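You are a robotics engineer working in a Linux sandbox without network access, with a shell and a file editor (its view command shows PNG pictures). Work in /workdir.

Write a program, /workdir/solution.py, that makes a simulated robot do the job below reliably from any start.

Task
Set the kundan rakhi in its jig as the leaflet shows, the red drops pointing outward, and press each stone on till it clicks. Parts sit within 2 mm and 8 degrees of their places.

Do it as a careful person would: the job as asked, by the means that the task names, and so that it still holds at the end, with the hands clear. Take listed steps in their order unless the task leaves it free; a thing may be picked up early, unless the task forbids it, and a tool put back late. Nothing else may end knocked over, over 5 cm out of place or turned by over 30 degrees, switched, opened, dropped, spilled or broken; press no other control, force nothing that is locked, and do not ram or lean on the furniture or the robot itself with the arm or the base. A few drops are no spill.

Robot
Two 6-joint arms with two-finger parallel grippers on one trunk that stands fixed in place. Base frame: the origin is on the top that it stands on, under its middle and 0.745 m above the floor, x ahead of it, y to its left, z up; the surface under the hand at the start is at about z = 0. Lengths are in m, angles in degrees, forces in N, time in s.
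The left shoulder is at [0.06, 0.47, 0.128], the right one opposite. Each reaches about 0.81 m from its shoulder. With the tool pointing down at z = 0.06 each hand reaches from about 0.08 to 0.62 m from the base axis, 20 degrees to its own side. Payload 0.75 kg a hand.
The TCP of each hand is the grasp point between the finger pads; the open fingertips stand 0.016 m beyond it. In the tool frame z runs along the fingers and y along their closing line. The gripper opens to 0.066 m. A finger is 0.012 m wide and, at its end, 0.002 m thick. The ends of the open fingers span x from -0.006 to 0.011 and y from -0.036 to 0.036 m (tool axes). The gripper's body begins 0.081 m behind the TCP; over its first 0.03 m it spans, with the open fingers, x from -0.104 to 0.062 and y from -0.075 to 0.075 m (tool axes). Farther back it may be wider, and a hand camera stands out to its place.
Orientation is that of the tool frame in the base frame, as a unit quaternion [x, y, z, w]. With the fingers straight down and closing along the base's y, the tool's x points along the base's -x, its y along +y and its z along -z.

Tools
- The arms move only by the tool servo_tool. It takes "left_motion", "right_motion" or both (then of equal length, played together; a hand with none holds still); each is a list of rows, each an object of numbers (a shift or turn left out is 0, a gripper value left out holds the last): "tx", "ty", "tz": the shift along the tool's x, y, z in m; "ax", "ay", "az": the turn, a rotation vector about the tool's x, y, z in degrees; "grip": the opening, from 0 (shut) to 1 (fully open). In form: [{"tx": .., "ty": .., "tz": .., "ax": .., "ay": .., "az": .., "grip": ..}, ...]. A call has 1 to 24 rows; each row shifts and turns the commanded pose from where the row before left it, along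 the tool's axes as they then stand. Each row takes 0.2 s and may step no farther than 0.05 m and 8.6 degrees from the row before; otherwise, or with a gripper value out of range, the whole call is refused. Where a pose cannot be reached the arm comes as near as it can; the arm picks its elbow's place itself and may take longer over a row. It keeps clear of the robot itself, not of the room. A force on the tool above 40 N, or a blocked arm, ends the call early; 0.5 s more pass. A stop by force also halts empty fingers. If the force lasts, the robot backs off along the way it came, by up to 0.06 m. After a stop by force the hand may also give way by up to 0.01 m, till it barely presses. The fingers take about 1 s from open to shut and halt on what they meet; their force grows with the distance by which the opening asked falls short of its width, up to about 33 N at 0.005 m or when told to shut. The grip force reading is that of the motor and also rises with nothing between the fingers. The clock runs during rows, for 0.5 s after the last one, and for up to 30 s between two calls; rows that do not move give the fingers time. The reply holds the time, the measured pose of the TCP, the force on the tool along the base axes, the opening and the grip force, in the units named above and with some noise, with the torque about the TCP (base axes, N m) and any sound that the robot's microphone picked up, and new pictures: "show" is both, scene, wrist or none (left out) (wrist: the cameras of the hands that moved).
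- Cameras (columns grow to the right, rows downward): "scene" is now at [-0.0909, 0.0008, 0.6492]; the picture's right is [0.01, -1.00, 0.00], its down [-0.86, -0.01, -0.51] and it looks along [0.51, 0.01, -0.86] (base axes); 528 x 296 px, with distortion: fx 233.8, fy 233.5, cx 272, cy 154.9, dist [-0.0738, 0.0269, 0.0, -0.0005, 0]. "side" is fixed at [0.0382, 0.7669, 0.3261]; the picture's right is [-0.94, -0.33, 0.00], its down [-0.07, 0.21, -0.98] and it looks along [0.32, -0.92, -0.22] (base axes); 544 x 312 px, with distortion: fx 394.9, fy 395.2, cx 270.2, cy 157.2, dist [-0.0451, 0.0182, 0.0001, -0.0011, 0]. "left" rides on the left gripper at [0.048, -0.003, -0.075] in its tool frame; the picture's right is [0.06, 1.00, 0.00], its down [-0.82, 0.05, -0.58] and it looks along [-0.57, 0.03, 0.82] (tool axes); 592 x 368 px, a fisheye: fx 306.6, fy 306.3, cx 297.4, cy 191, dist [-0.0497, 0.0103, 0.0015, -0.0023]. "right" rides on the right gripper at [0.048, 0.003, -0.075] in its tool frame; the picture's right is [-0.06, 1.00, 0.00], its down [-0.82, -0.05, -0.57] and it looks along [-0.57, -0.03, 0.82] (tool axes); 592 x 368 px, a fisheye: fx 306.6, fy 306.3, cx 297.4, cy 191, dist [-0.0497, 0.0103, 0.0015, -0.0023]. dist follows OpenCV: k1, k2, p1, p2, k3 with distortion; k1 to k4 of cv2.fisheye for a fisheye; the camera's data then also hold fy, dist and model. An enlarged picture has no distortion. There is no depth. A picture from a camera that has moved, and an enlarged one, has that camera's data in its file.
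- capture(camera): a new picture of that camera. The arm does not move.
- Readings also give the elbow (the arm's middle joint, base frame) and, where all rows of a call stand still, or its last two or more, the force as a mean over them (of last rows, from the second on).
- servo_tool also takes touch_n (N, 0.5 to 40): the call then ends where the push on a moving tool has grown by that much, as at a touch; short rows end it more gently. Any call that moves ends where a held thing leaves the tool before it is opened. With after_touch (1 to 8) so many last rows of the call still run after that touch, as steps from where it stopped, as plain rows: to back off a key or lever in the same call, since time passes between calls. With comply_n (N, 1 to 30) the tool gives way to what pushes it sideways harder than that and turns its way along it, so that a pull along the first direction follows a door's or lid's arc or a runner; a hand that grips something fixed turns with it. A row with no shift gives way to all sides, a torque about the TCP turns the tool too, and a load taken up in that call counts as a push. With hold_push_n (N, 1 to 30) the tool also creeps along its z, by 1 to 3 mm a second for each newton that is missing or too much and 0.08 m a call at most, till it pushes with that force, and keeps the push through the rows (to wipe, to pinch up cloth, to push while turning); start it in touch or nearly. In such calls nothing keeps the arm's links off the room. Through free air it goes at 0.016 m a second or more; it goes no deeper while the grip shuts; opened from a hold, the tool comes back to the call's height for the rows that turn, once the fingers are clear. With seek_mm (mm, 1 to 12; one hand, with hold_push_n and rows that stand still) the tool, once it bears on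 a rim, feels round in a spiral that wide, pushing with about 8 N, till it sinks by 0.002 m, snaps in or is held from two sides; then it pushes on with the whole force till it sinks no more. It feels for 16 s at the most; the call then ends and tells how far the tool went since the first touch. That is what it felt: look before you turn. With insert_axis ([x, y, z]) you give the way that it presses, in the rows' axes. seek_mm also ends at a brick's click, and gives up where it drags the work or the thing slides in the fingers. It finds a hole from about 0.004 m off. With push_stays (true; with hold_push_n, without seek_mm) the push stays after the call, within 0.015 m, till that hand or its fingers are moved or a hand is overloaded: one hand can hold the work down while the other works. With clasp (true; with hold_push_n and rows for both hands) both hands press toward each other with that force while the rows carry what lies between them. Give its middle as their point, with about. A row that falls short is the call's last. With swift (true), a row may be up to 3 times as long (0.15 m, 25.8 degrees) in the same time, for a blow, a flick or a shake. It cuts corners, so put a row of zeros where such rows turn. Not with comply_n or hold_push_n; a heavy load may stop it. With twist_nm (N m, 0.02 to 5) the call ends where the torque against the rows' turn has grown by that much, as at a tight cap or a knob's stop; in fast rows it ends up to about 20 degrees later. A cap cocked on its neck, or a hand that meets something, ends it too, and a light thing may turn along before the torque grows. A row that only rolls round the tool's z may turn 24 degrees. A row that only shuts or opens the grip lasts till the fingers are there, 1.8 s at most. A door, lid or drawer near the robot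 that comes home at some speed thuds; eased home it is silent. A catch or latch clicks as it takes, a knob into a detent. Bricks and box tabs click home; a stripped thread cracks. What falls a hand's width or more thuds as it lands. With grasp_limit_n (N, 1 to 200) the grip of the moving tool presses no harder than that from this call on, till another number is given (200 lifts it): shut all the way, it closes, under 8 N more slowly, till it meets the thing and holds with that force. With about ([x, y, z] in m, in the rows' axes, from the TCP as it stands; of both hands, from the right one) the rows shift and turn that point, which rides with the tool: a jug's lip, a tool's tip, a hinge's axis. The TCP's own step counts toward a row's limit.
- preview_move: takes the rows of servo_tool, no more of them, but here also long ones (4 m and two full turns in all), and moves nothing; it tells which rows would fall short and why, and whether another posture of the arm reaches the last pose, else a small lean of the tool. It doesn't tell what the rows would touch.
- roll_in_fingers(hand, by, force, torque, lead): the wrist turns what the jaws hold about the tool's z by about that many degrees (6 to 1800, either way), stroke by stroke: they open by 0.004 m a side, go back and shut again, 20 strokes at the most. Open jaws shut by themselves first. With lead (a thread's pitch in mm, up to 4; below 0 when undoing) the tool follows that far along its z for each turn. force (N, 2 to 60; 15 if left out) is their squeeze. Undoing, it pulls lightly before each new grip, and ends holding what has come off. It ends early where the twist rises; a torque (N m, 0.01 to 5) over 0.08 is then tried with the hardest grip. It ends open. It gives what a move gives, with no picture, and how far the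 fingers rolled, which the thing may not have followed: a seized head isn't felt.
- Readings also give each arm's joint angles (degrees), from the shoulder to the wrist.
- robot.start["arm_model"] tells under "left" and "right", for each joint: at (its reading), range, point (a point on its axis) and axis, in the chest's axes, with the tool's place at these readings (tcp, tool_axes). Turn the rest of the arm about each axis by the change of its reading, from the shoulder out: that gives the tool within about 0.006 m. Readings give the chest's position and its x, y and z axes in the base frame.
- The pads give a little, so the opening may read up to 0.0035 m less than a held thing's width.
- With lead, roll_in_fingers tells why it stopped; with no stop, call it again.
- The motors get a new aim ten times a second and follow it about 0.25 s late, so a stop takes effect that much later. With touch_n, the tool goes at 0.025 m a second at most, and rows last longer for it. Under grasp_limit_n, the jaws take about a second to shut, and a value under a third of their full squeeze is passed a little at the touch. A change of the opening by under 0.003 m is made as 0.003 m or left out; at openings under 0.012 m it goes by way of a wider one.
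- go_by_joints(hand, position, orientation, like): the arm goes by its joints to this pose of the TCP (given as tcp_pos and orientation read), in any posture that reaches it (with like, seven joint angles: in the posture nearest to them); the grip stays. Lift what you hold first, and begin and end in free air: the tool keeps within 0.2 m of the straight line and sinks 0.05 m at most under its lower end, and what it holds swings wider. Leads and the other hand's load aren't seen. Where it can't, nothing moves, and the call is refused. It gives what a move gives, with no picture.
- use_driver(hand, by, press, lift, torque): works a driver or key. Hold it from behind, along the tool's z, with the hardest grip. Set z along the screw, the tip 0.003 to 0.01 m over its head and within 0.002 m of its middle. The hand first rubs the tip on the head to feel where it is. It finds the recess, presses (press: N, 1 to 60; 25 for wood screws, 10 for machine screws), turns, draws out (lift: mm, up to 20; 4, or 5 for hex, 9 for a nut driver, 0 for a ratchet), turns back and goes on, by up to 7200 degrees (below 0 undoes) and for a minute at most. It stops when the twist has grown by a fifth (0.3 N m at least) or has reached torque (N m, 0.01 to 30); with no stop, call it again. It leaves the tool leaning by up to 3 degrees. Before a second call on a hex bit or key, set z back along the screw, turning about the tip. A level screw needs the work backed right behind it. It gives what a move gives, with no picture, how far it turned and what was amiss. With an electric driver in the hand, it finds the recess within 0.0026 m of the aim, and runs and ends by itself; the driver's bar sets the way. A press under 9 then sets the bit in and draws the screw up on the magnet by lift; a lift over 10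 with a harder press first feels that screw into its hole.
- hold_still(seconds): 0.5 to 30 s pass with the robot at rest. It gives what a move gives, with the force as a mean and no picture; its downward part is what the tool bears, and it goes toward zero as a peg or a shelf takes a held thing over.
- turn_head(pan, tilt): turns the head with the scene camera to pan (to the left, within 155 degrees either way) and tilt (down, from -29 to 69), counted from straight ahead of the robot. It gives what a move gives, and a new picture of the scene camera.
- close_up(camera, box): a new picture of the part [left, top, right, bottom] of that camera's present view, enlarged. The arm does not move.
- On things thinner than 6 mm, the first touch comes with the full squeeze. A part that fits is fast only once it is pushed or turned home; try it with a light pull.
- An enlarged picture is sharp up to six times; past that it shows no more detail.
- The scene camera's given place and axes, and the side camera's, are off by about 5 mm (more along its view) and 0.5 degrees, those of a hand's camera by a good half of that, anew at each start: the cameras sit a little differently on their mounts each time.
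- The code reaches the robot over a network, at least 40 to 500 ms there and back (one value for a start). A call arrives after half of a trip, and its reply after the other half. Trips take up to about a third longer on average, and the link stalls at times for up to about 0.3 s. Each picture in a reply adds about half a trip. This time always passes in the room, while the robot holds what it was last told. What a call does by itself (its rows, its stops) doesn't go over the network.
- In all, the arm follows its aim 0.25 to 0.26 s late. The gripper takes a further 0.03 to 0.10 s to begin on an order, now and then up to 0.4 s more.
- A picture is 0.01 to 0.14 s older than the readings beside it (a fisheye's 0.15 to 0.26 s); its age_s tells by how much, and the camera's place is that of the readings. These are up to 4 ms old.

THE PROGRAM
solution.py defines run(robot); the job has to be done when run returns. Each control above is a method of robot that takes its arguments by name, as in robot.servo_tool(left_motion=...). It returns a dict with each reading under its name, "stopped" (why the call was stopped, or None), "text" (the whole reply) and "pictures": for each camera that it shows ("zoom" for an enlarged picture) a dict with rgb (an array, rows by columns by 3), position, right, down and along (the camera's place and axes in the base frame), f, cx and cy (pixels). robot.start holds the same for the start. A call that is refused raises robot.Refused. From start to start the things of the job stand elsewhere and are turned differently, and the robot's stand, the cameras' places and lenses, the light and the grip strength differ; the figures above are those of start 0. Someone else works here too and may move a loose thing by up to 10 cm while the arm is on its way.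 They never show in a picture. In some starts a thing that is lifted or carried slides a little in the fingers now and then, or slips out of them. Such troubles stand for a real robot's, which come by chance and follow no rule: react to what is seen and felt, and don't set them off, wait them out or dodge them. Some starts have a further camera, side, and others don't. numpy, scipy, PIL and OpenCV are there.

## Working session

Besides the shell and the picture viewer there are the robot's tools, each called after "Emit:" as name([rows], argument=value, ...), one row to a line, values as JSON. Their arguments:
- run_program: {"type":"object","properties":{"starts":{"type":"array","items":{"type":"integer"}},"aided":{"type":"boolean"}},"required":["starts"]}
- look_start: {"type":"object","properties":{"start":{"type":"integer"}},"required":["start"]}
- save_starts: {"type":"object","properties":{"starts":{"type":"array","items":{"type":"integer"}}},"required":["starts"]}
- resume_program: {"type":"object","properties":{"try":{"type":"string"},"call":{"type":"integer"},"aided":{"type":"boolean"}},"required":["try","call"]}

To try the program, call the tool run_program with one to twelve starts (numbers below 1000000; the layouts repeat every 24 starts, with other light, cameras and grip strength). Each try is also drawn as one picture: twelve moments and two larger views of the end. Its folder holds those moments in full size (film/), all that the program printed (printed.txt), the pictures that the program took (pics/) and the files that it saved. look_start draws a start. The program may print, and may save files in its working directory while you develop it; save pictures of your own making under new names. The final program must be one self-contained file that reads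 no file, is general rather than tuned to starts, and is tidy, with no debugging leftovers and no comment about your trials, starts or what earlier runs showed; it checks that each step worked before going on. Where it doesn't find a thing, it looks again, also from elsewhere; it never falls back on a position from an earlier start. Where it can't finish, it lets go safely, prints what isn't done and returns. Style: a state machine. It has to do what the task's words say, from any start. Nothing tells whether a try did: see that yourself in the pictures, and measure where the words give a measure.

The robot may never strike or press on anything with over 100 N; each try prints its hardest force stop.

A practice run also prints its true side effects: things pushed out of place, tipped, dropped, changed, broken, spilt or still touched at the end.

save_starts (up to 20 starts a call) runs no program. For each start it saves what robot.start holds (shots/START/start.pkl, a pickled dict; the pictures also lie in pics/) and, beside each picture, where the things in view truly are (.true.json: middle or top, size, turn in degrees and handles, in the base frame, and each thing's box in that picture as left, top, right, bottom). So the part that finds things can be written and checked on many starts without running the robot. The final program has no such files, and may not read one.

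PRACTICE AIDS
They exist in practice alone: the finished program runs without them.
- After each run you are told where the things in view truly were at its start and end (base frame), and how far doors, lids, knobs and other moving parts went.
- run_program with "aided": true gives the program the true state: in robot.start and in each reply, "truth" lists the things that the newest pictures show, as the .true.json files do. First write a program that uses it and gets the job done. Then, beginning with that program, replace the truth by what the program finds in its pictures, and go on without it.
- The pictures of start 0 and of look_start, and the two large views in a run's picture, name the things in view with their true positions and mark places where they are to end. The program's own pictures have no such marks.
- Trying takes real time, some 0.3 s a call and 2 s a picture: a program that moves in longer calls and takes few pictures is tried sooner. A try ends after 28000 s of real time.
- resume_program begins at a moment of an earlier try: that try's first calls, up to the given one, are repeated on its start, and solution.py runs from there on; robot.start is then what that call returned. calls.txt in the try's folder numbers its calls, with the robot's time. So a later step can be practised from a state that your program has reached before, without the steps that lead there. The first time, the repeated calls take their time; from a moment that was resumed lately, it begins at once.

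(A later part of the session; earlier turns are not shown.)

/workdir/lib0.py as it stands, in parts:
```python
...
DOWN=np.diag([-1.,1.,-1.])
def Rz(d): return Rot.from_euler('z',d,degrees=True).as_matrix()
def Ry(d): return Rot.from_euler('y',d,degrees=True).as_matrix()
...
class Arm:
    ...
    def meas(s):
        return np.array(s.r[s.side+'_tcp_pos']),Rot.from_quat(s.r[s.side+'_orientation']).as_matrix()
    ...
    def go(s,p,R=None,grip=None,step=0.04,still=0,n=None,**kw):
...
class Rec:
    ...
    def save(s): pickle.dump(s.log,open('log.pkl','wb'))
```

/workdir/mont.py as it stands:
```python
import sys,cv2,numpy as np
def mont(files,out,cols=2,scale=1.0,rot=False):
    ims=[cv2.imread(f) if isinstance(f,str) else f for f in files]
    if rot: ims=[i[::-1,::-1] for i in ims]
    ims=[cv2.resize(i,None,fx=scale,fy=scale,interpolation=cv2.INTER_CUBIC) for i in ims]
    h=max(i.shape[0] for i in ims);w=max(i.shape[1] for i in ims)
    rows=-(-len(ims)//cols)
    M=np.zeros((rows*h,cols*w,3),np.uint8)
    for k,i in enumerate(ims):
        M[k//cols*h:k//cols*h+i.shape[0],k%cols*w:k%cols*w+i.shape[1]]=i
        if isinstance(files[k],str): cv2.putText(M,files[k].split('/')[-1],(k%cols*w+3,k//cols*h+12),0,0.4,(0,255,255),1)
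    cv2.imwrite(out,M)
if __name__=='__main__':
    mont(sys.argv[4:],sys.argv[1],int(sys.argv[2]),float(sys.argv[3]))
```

View /tmp/a.png

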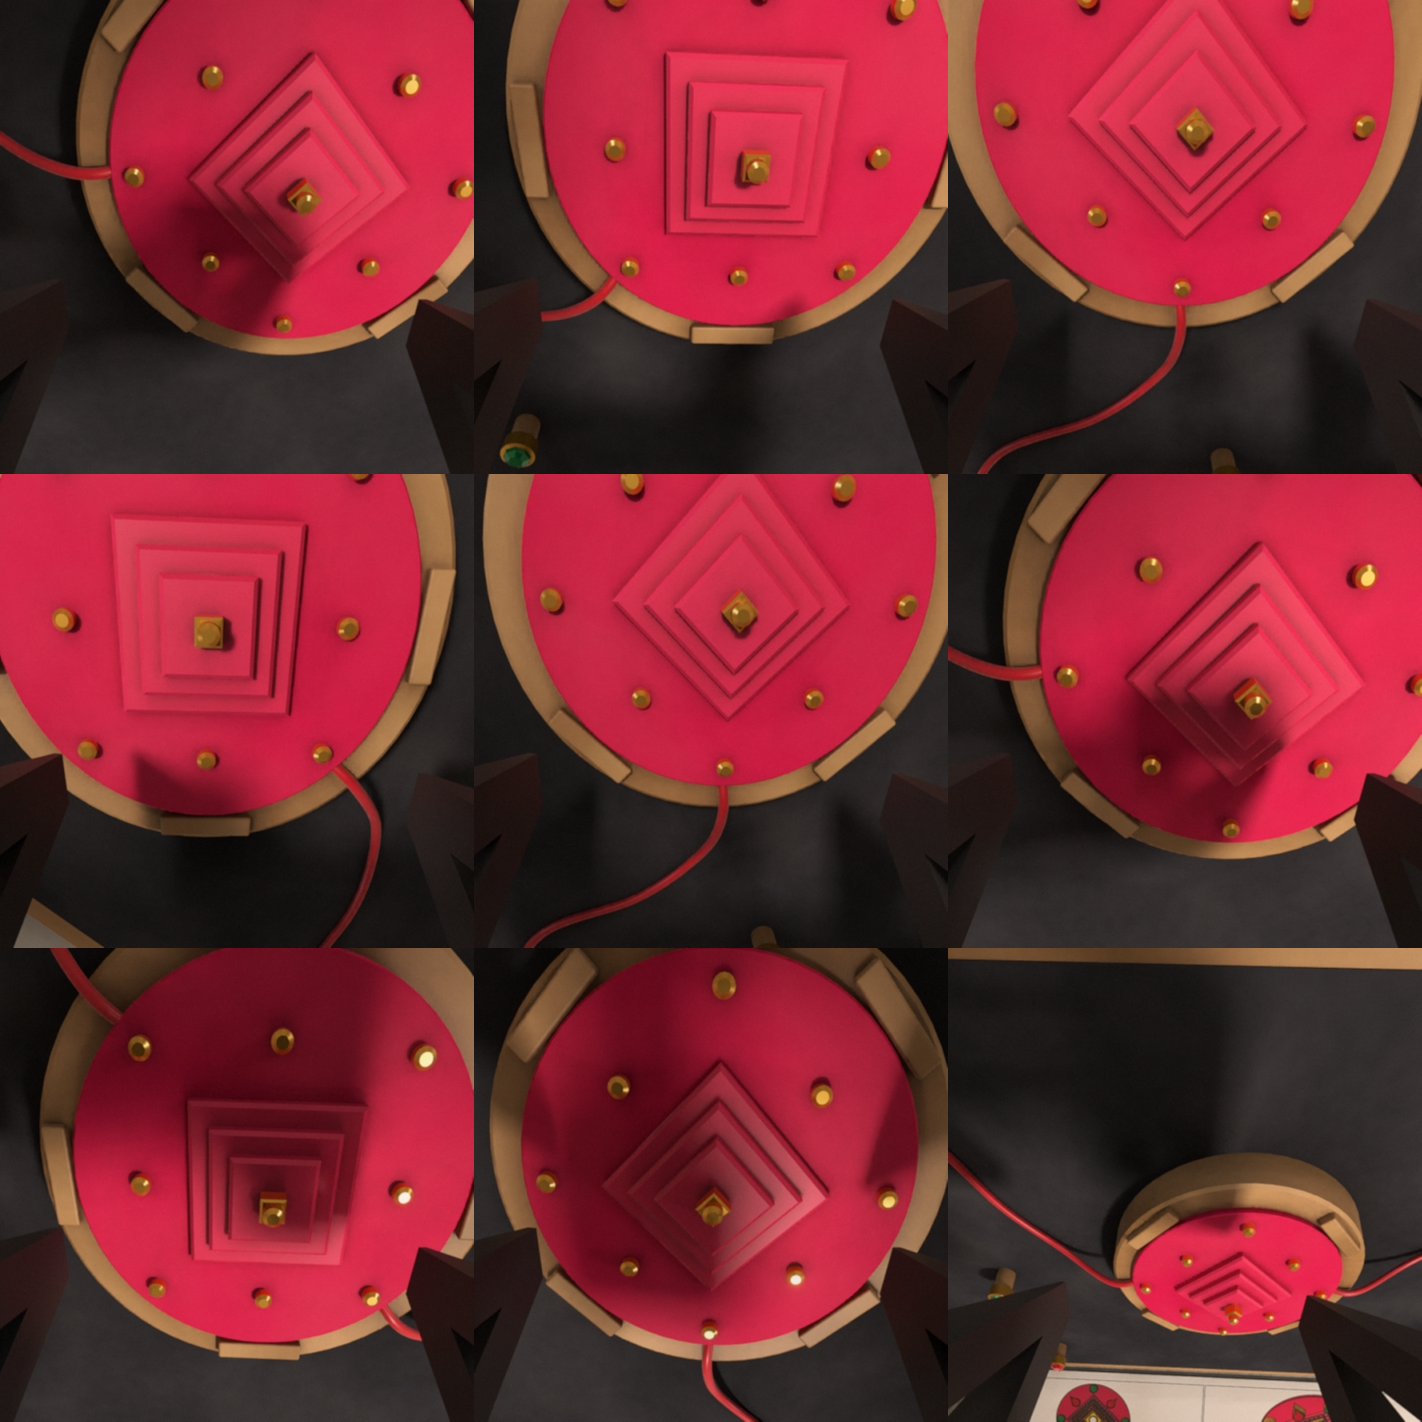

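View /tmp/b.png

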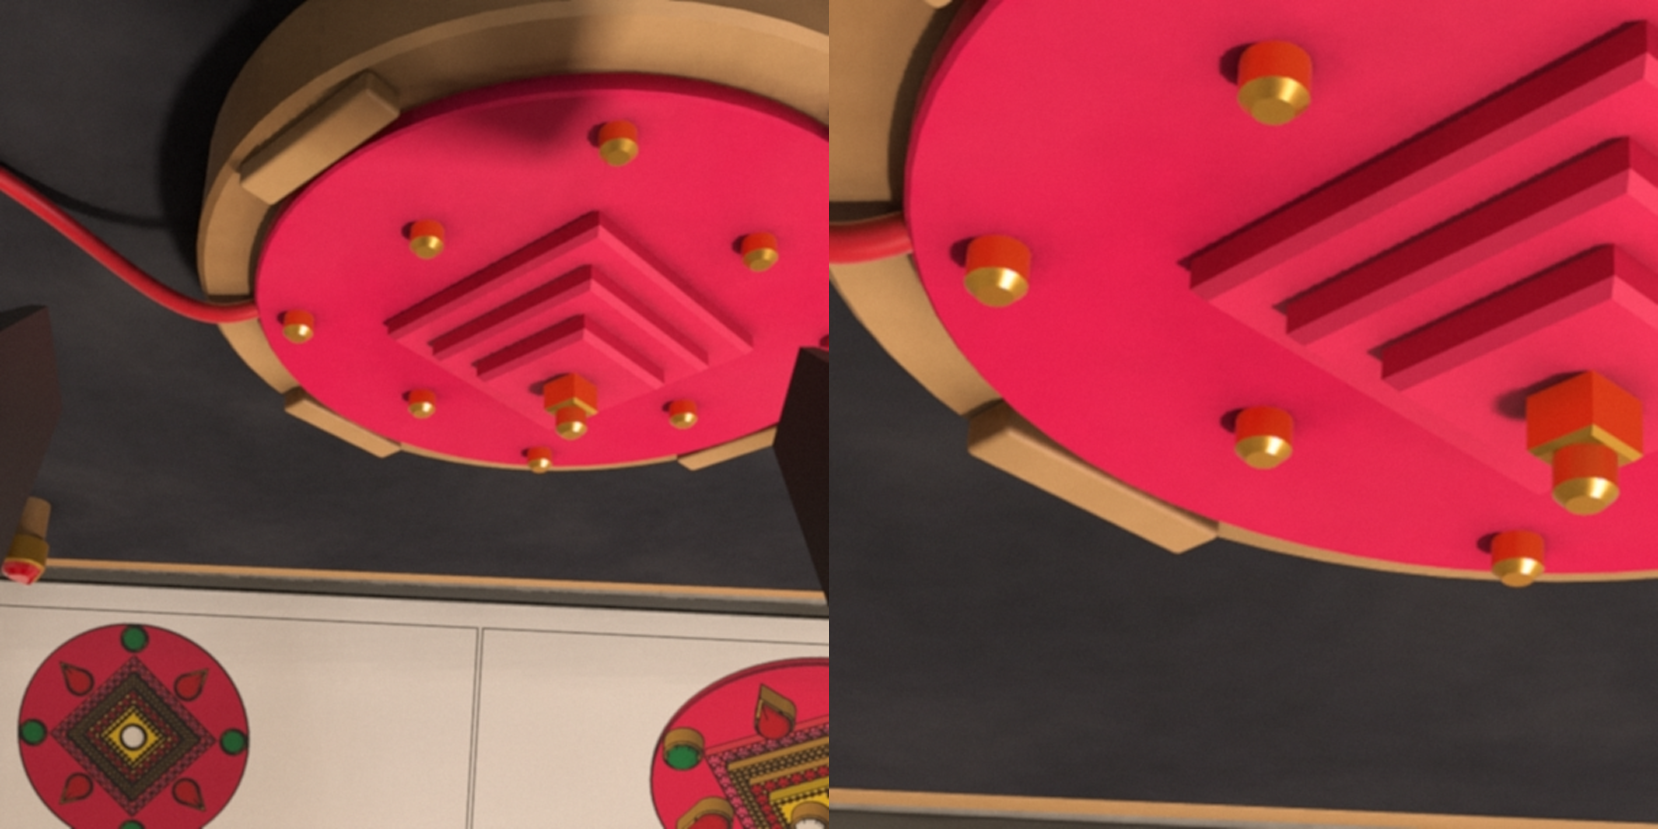

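```bash
cd /workdir; python3 - <<'E'
import pickle,numpy as np,cv2
from mont import mont
log=pickle.load(open('runs/006_start0/log.pkl','rb'))
ims=[r['pictures']['zoom']['rgb'] for n,kw,r,note in log if n=='close_up']
L=[ims[6],cv2.imread('runs/004_start0/pics/026_zoom.png')[...,::-1],cv2.imread('runs/004_start0/pics/015_zoom.png')[...,::-1]]
out=[]
for im in L:
    l=np.log(cv2.GaussianBlur(im.astype(np.float32),(0,0),0.8)+12)
    for f in (l[...,1]-l[...,2],(l[...,0]-l[...,1])*0.6,(l[...,0]-l[...,2])*0.6):
        out.append(cv2.cvtColor(np.clip(100+f*150,0,255).astype(np.uint8),cv2.COLOR_GRAY2BGR))
mont(out,'/tmp/a.png',3,0.8)
E
```

```text
(no output)
```

View /tmp/a.png

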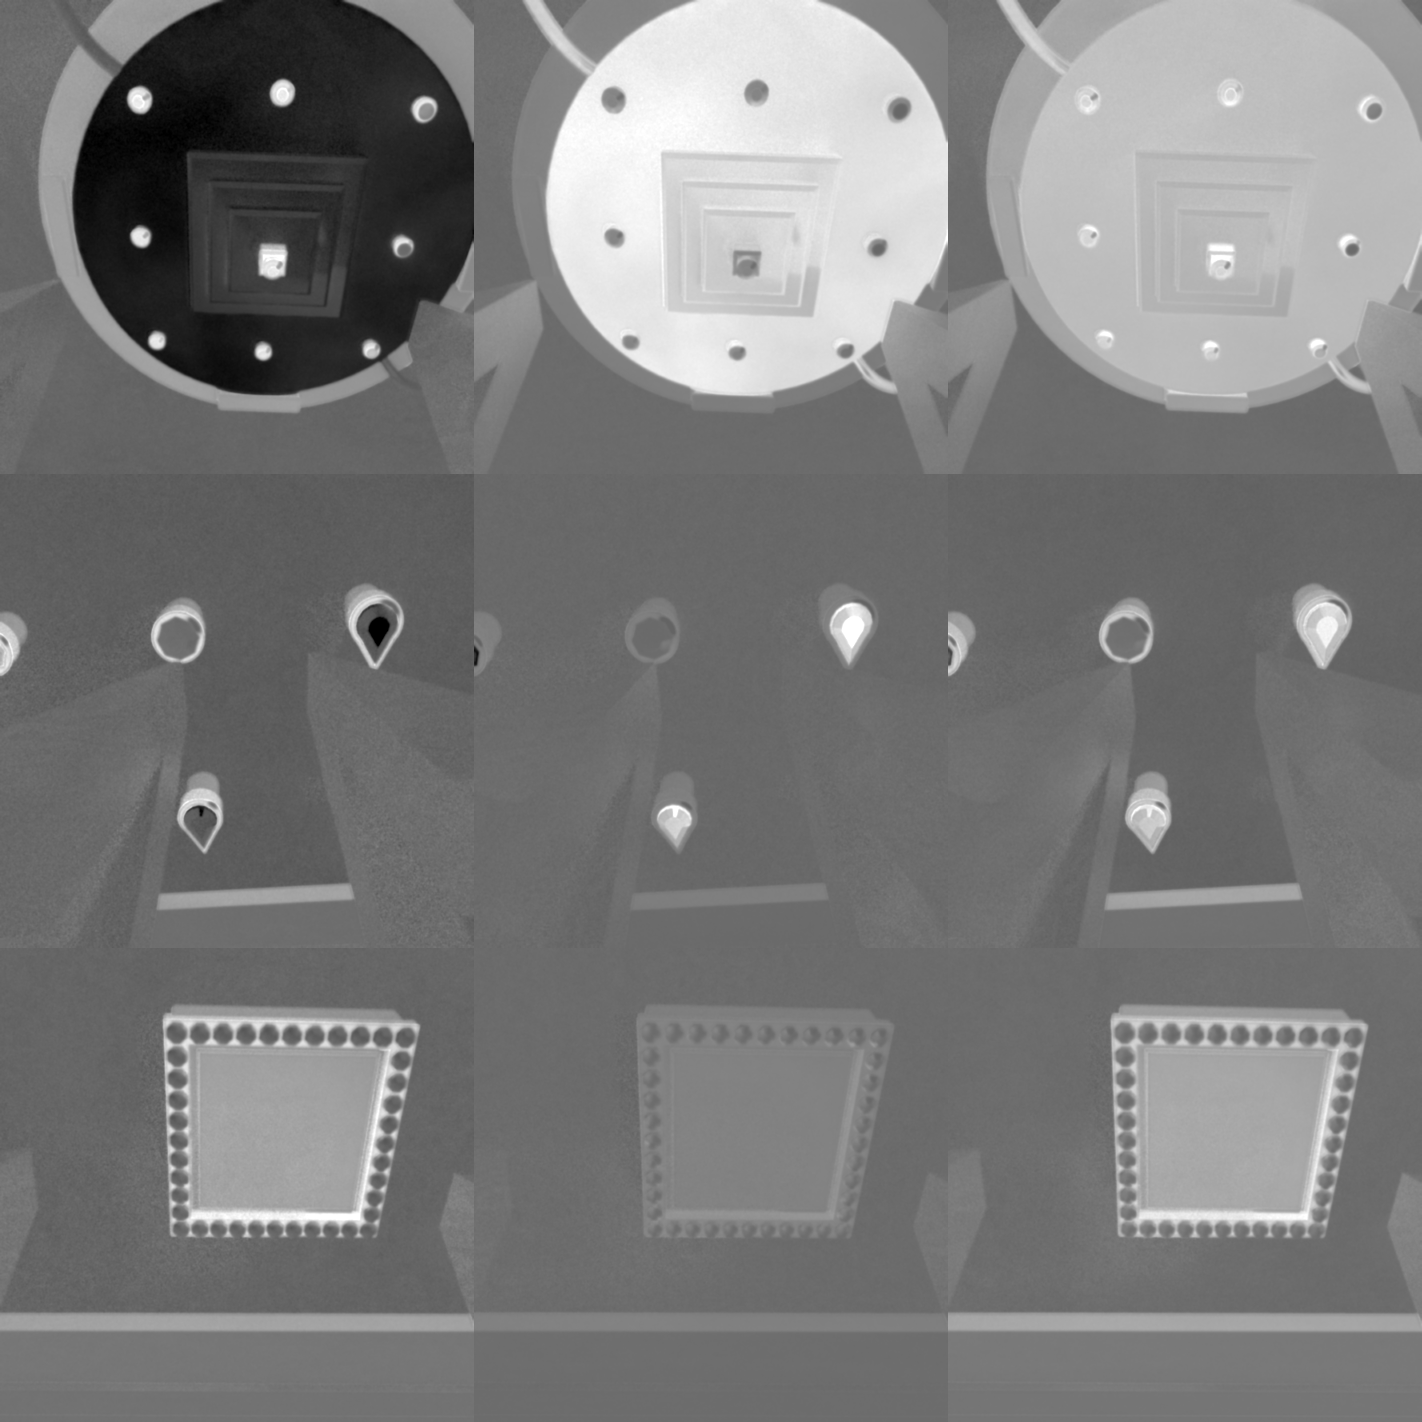

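```bash
cd /workdir; cat >> lib0.py <<'E'
def fish(pic,d):
    d=np.asarray(d,float);r=np.hypot(d[0],d[1]);th=np.arctan2(r,d[2]);k=pic['dist']
    td=th*(1+k[0]*th**2+k[1]*th**4+k[2]*th**6+k[3]*th**8)
    return np.array([pic['cx']+pic['f']*td*d[0]/r,pic['cy']+pic['fy']*td*d[1]/r])
def zoom_at(robot,arm,P,half):
    pic=robot.start['pictures'][arm.side]
    p0,R0=np.array(robot.start[arm.side+'_tcp_pos']),Rot.from_quat(robot.start[arm.side+'_orientation']).as_matrix()
    Rc=R0.T@np.array([pic['right'],pic['down'],pic['along']]).T;pc=R0.T@(pic['position']-p0)
    p,R=arm.meas()
    u=fish(pic,Rc.T@(R.T@(np.array(P)-p)-pc))
    u=np.clip(u,[half,half],[592-half,368-half])
    return robot.close_up(camera=arm.side,box=[int(u[0]-half),int(u[1]-half),int(u[0]+half),int(u[1]+half)])
E
cat > e3.py <<'E'
def run(robot):
    robot=Rec(robot)
    try: run2(robot)
    finally: robot.save()
def run2(robot):
    L=Arm(robot,'left');R=Arm(robot,'right')
    R.go([0.30,-0.25,0.25],DOWN)
    def views(A,name,P,half,list_):
        P=np.array(P)
        for yaw,tilt,dx,dz in list_:
            Rr=Rz(yaw)@DOWN@Ry(tilt)
            A.go(P-Rr[:,0]*dx-Rr[:,2]*dz,Rr,still=2)
            robot.note=(name,yaw,tilt)
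            zoom_at(robot,A,P,half)
    V=[(0,0,0.012,0.04),(45,0,0.012,0.04),(30,-30,0.025,0.04),(0,20,0.015,0.05)]
    for name,P,half in (('crystal',[0.385,0.195,0.023],95),('ruby',[0.385,0.27,0.023],65),('chain',[0.303,0.27,0.023],80),('tile',[0.315,0.197,0.022],55)):
        views(L,name,P,half,V)
    L.go([0.25,0.2,0.15],DOWN)
    L.go([0.13,0.2,0.07],DOWN)
    for g in (1.0,0.6,0.3,0.0):
        L.go(L.p,DOWN,grip=g,still=6);robot.note=('fingers',g)
        robot.close_up(camera='left',box=[180,60,420,300])
    robot.close_up(camera='left',box=[250,110,350,210])
    L.go([0.25,0.25,0.2],DOWN,grip=0.3)
    V=[(0,0,0.012,0.04),(-60,0,0.012,0.04),(-30,-30,0.025,0.04),(-75,-30,0.025,0.04),(0,20,0.015,0.05)]
    R.go([0.3,-0.1,0.15],DOWN)
    for name,P,half in (('white',[0.361,-0.125,0.024],50),('drop',[0.364,-0.085,0.024],50),('green',[0.317,-0.125,0.024],50)):
        views(R,name,P,half,V)
    R.go([0.33,-0.125,0.11],DOWN,still=2);robot.note=('stones',);robot.close_up(camera='right',box=[150,0,450,250])
    R.go([0.25,-0.15,0.15],DOWN)
    R.go([0.13,-0.2,0.07],DOWN)
    for g in (1.0,0.6,0.3,0.0):
        R.go(R.p,DOWN,grip=g,still=6);robot.note=('fingers',g)
        robot.close_up(camera='right',box=[180,60,420,300])
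    robot.note=('side',)
    robot.close_up(camera='side',box=[60,200,160,300])
E
cat lib0.py e3.py > solution.py
```

```text
(no output)
```

Emit:
run_program(starts=[0])

```text
start 0: the program ran to its end; ended at 132 s after 89 calls; force stops 0; side effects: none; picture: runs/007_start0/film.png
truly, at the start (base frame, m): crystal border middle [0.385, 0.195, 0.023], turned -90.0 degrees; ball chain border middle [0.303, 0.27, 0.023], turned -90.0 degrees; ruby border middle [0.385, 0.27, 0.023], turned -90.0 degrees; centre tile middle [0.315, 0.197, 0.022], turned -90.0 degrees; drop stone middle [0.408, -0.045, 0.024], turned 0.0 degrees; drop stone middle [0.408, -0.125, 0.024], turned 0.0 degrees; drop stone middle [0.364, -0.085, 0.024], turned 0.0 degrees; drop stone middle [0.32, -0.165, 0.024], turned 0.0 degrees; round stone middle [0.405, -0.085, 0.024], turned -90.0 degrees; round stone middle [0.361, -0.165, 0.024], turned -90.0 degrees; round stone middle [0.317, -0.045, 0.024], turned -90.0 degrees; round stone middle [0.317, -0.125, 0.024], turned -90.0 degrees; round stone middle [0.361, -0.125, 0.024], turned -90.0 degrees; rakhi backing middle [0.298, 0.065, 0.034], turned -90.0 degrees; rakhi tie middle [0.255, 0.169, 0.014]; rakhi board middle [0.323, 0.065, 0.014], turned -90.0 degrees
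truly, at the end (base frame, m): crystal border middle [0.385, 0.195, 0.023], turned -90.0 degrees; ball chain border middle [0.303, 0.27, 0.023], turned -90.0 degrees; ruby border middle [0.385, 0.27, 0.023], turned -90.0 degrees; centre tile middle [0.315, 0.197, 0.022], turned -90.0 degrees; drop stone middle [0.408, -0.045, 0.024], turned 0.0 degrees; drop stone middle [0.408, -0.125, 0.024], turned 0.0 degrees; drop stone middle [0.364, -0.085, 0.024], turned 0.0 degrees; drop stone middle [0.32, -0.165, 0.024], turned 0.0 degrees; round stone middle [0.405, -0.085, 0.024], turned -90.0 degrees; round stone middle [0.361, -0.165, 0.024], turned -90.0 degrees; round stone middle [0.317, -0.045, 0.024], turned -90.0 degrees; round stone middle [0.317, -0.125, 0.024], turned -90.0 degrees; round stone middle [0.361, -0.125, 0.024], turned -90.0 degrees; rakhi tie middle [0.255, 0.169, 0.014]; rakhi tie middle [0.258, -0.037, 0.014]; rakhi backing middle [0.298, 0.065, 0.034], turned -90.0 degrees
0.0711] err mm [-0.2  1.  -3. ] rot [-0.21  0.28 -0.32] F [4.8, 7.7, -0.2] w 0.0659 0.0 None
right t 77.8 cmd [ 0.3614 -0.1266  0.0711] err mm [-1.5  0.1  1.8] rot [-0.04 -0.    0.4 ] F [-7.2, -10.8, 0.5] w 0.0659 0.1 None
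right t 81.9 cmd [ 0.3922 -0.125   0.0659] err mm [-1.9  0.4  1.8] rot [ 0.3  -0.08 -0.29] F [-11.0, -9.0, -0.3] w 0.0659 0.1 None
right t 84.2 cmd [ 0.376 -0.085  0.064] err mm [-2.1  1.4 -8.5] rot [-0.57  0.92 -0.11] F [10.5, 12.4, -1.3] w 0.0659 0.0 None
right t 87.6 cmd [ 0.37   -0.0954  0.064 ] err mm [-1.9  0.9 -7.4] rot [-0.68  0.66  0.41] F [2.1, 4.1, -4.0] w 0.0659 0.0 None
right t 90.6 cmd [ 0.3654 -0.0858  0.0711] err mm [-0.1  1.3  2.2] rot [ 0.41  0.23 -0.39] F [2.7, 6.3, 1.3] w 0.0659 0.1 None
right t 93.5 cmd [ 0.3644 -0.0866  0.0711] err mm [-0.9  0.5  2. ] rot [ 0.17 -0.06  0.08] F [-8.8, -13.1, -0.1] w 0.0659 0.0 None
right t 97.6 cmd [ 0.3952 -0.085   0.0659] err mm [-0.3  0.1  2.4] rot [ 0.17 -0.19 -0.38] F [-12.5, -11.1, -1.8] w 0.0659 0.0 None
right t 99.9 cmd [ 0.329 -0.125  0.064] err mm [-0.6  1.5 -5.5] rot [-0.34  0.69 -0.23] F [7.1, 9.4, -1.5] w 0.0659 0.1 None
right t 103.3 cmd [ 0.323  -0.1354  0.064 ] err mm [-1.1  1.8 -4.7] rot [-0.34  0.33  0.25] F [6.3, 7.4, -3.0] w 0.0659 0.2 None
right t 106.2 cmd [ 0.3184 -0.1258  0.0711] err mm [0.4 3.6 6.9] rot [ 1.18 -0.23 -0.53] F [0.5, 0.8, 2.3] w 0.0659 0.2 None
right t 109.1 cmd [ 0.3174 -0.1266  0.0711] err mm [-1.4  1.   2.3] rot [ 0.28 -0.42  0.27] F [-5.2, -10.7, -0.8] w 0.0659 0.1 None
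right t 113.2 cmd [ 0.3482 -0.125   0.0659] err mm [-2.  -0.2  2.3] rot [ 0.52 -0.3  -0.33] F [-8.1, -7.5, 0.0] w 0.0659 0.0 None
right t 115.6 cmd [ 0.33  -0.125  0.11 ] err mm [ 0.3  0.8 -5.9] rot [-0.11  0.46 -0.34] F [8.7, 10.1, -0.8] w 0.0659 0.1 None
right t 117.5 cmd [ 0.25 -0.15  0.15] err mm [ 1.1  3.1 -3.3] rot [ 0.11  0.11 -0.11] F [5.1, 7.8, -0.7] w 0.0659 0.1 None
right t 119.1 cmd [ 0.13 -0.2   0.07] err mm [1.8 3.2 0.3] rot [-0.23 -0.23 -0.23] F [2.2, 7.7, -1.5] w 0.0659 0.0 None
right t 121.3 cmd [ 0.13 -0.2   0.07] err mm [ 1.7  2.9 -0.1] rot [-0.11 -0.34 -0.23] F [1.8, 7.7, -0.6] w 0.0659 0.0 None
right t 124.5 cmd [ 0.13 -0.2   0.07] err mm [ 1.9  2.6 -0.4] rot [-0.23 -0.46 -0.34] F [2.2, 6.8, -0.8] w 0.0402 0.1 None
right t 127.6 cmd [ 0.13 -0.2   0.07] err mm [ 1.9  2.6 -0.6] rot [ 0.11 -0.46 -0.34] F [2.4, 7.6, -0.2] w 0.0199 0.1 None
right t 130.6 cmd [ 0.13 -0.2   0.07] err mm [ 1.8  2.7 -0.6] rot [ 0.11 -0.57 -0.46] F [1.5, 5.9, -2.5] w 0.0 25.9 None
```

```bash
cd /workdir; python3 - <<'E'
import pickle,numpy as np,cv2
from mont import mont
log=pickle.load(open('runs/007_start0/log.pkl','rb'))
ims=[r['pictures']['zoom']['rgb'][...,::-1] for n,kw,r,note in log if n=='close_up']
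print([note for n,kw,r,note in log if n=='close_up'])
mont([ims[i] for i in (0,2,4,6,8,10,12,13,14)],'/tmp/a.png',3,0.85)
mont([ims[i] for i in (21,23,25,26,27,29,31,33,35)],'/tmp/b.png',3,0.85)
mont([ims[i] for i in (16,17,18,19,20,39)],'/tmp/c.png',3,0.85)
E
```

```text
[('crystal', 0, 0), ('crystal', 45, 0), ('crystal', 30, -30), ('crystal', 0, 20), ('ruby', 0, 0), ('ruby', 45, 0), ('ruby', 30, -30), ('ruby', 0, 20), ('chain', 0, 0), ('chain', 45, 0), ('chain', 30, -30), ('chain', 0, 20), ('tile', 0, 0), ('tile', 45, 0), ('tile', 30, -30), ('tile', 0, 20), ('fingers', 1.0), ('fingers', 0.6), ('fingers', 0.3), ('fingers', 0.0), ('fingers', 0.0), ('white', 0, 0), ('white', -60, 0), ('white', -30, -30), ('white', -75, -30), ('white', 0, 20), ('drop', 0, 0), ('drop', -60, 0), ('drop', -30, -30), ('drop', -75, -30), ('drop', 0, 20), ('green', 0, 0), ('green', -60, 0), ('green', -30, -30), ('green', -75, -30), ('green', 0, 20), ('stones',), ('fingers', 1.0), ('fingers', 0.6), ('fingers', 0.3), ('fingers', 0.0), ('side',)]
```

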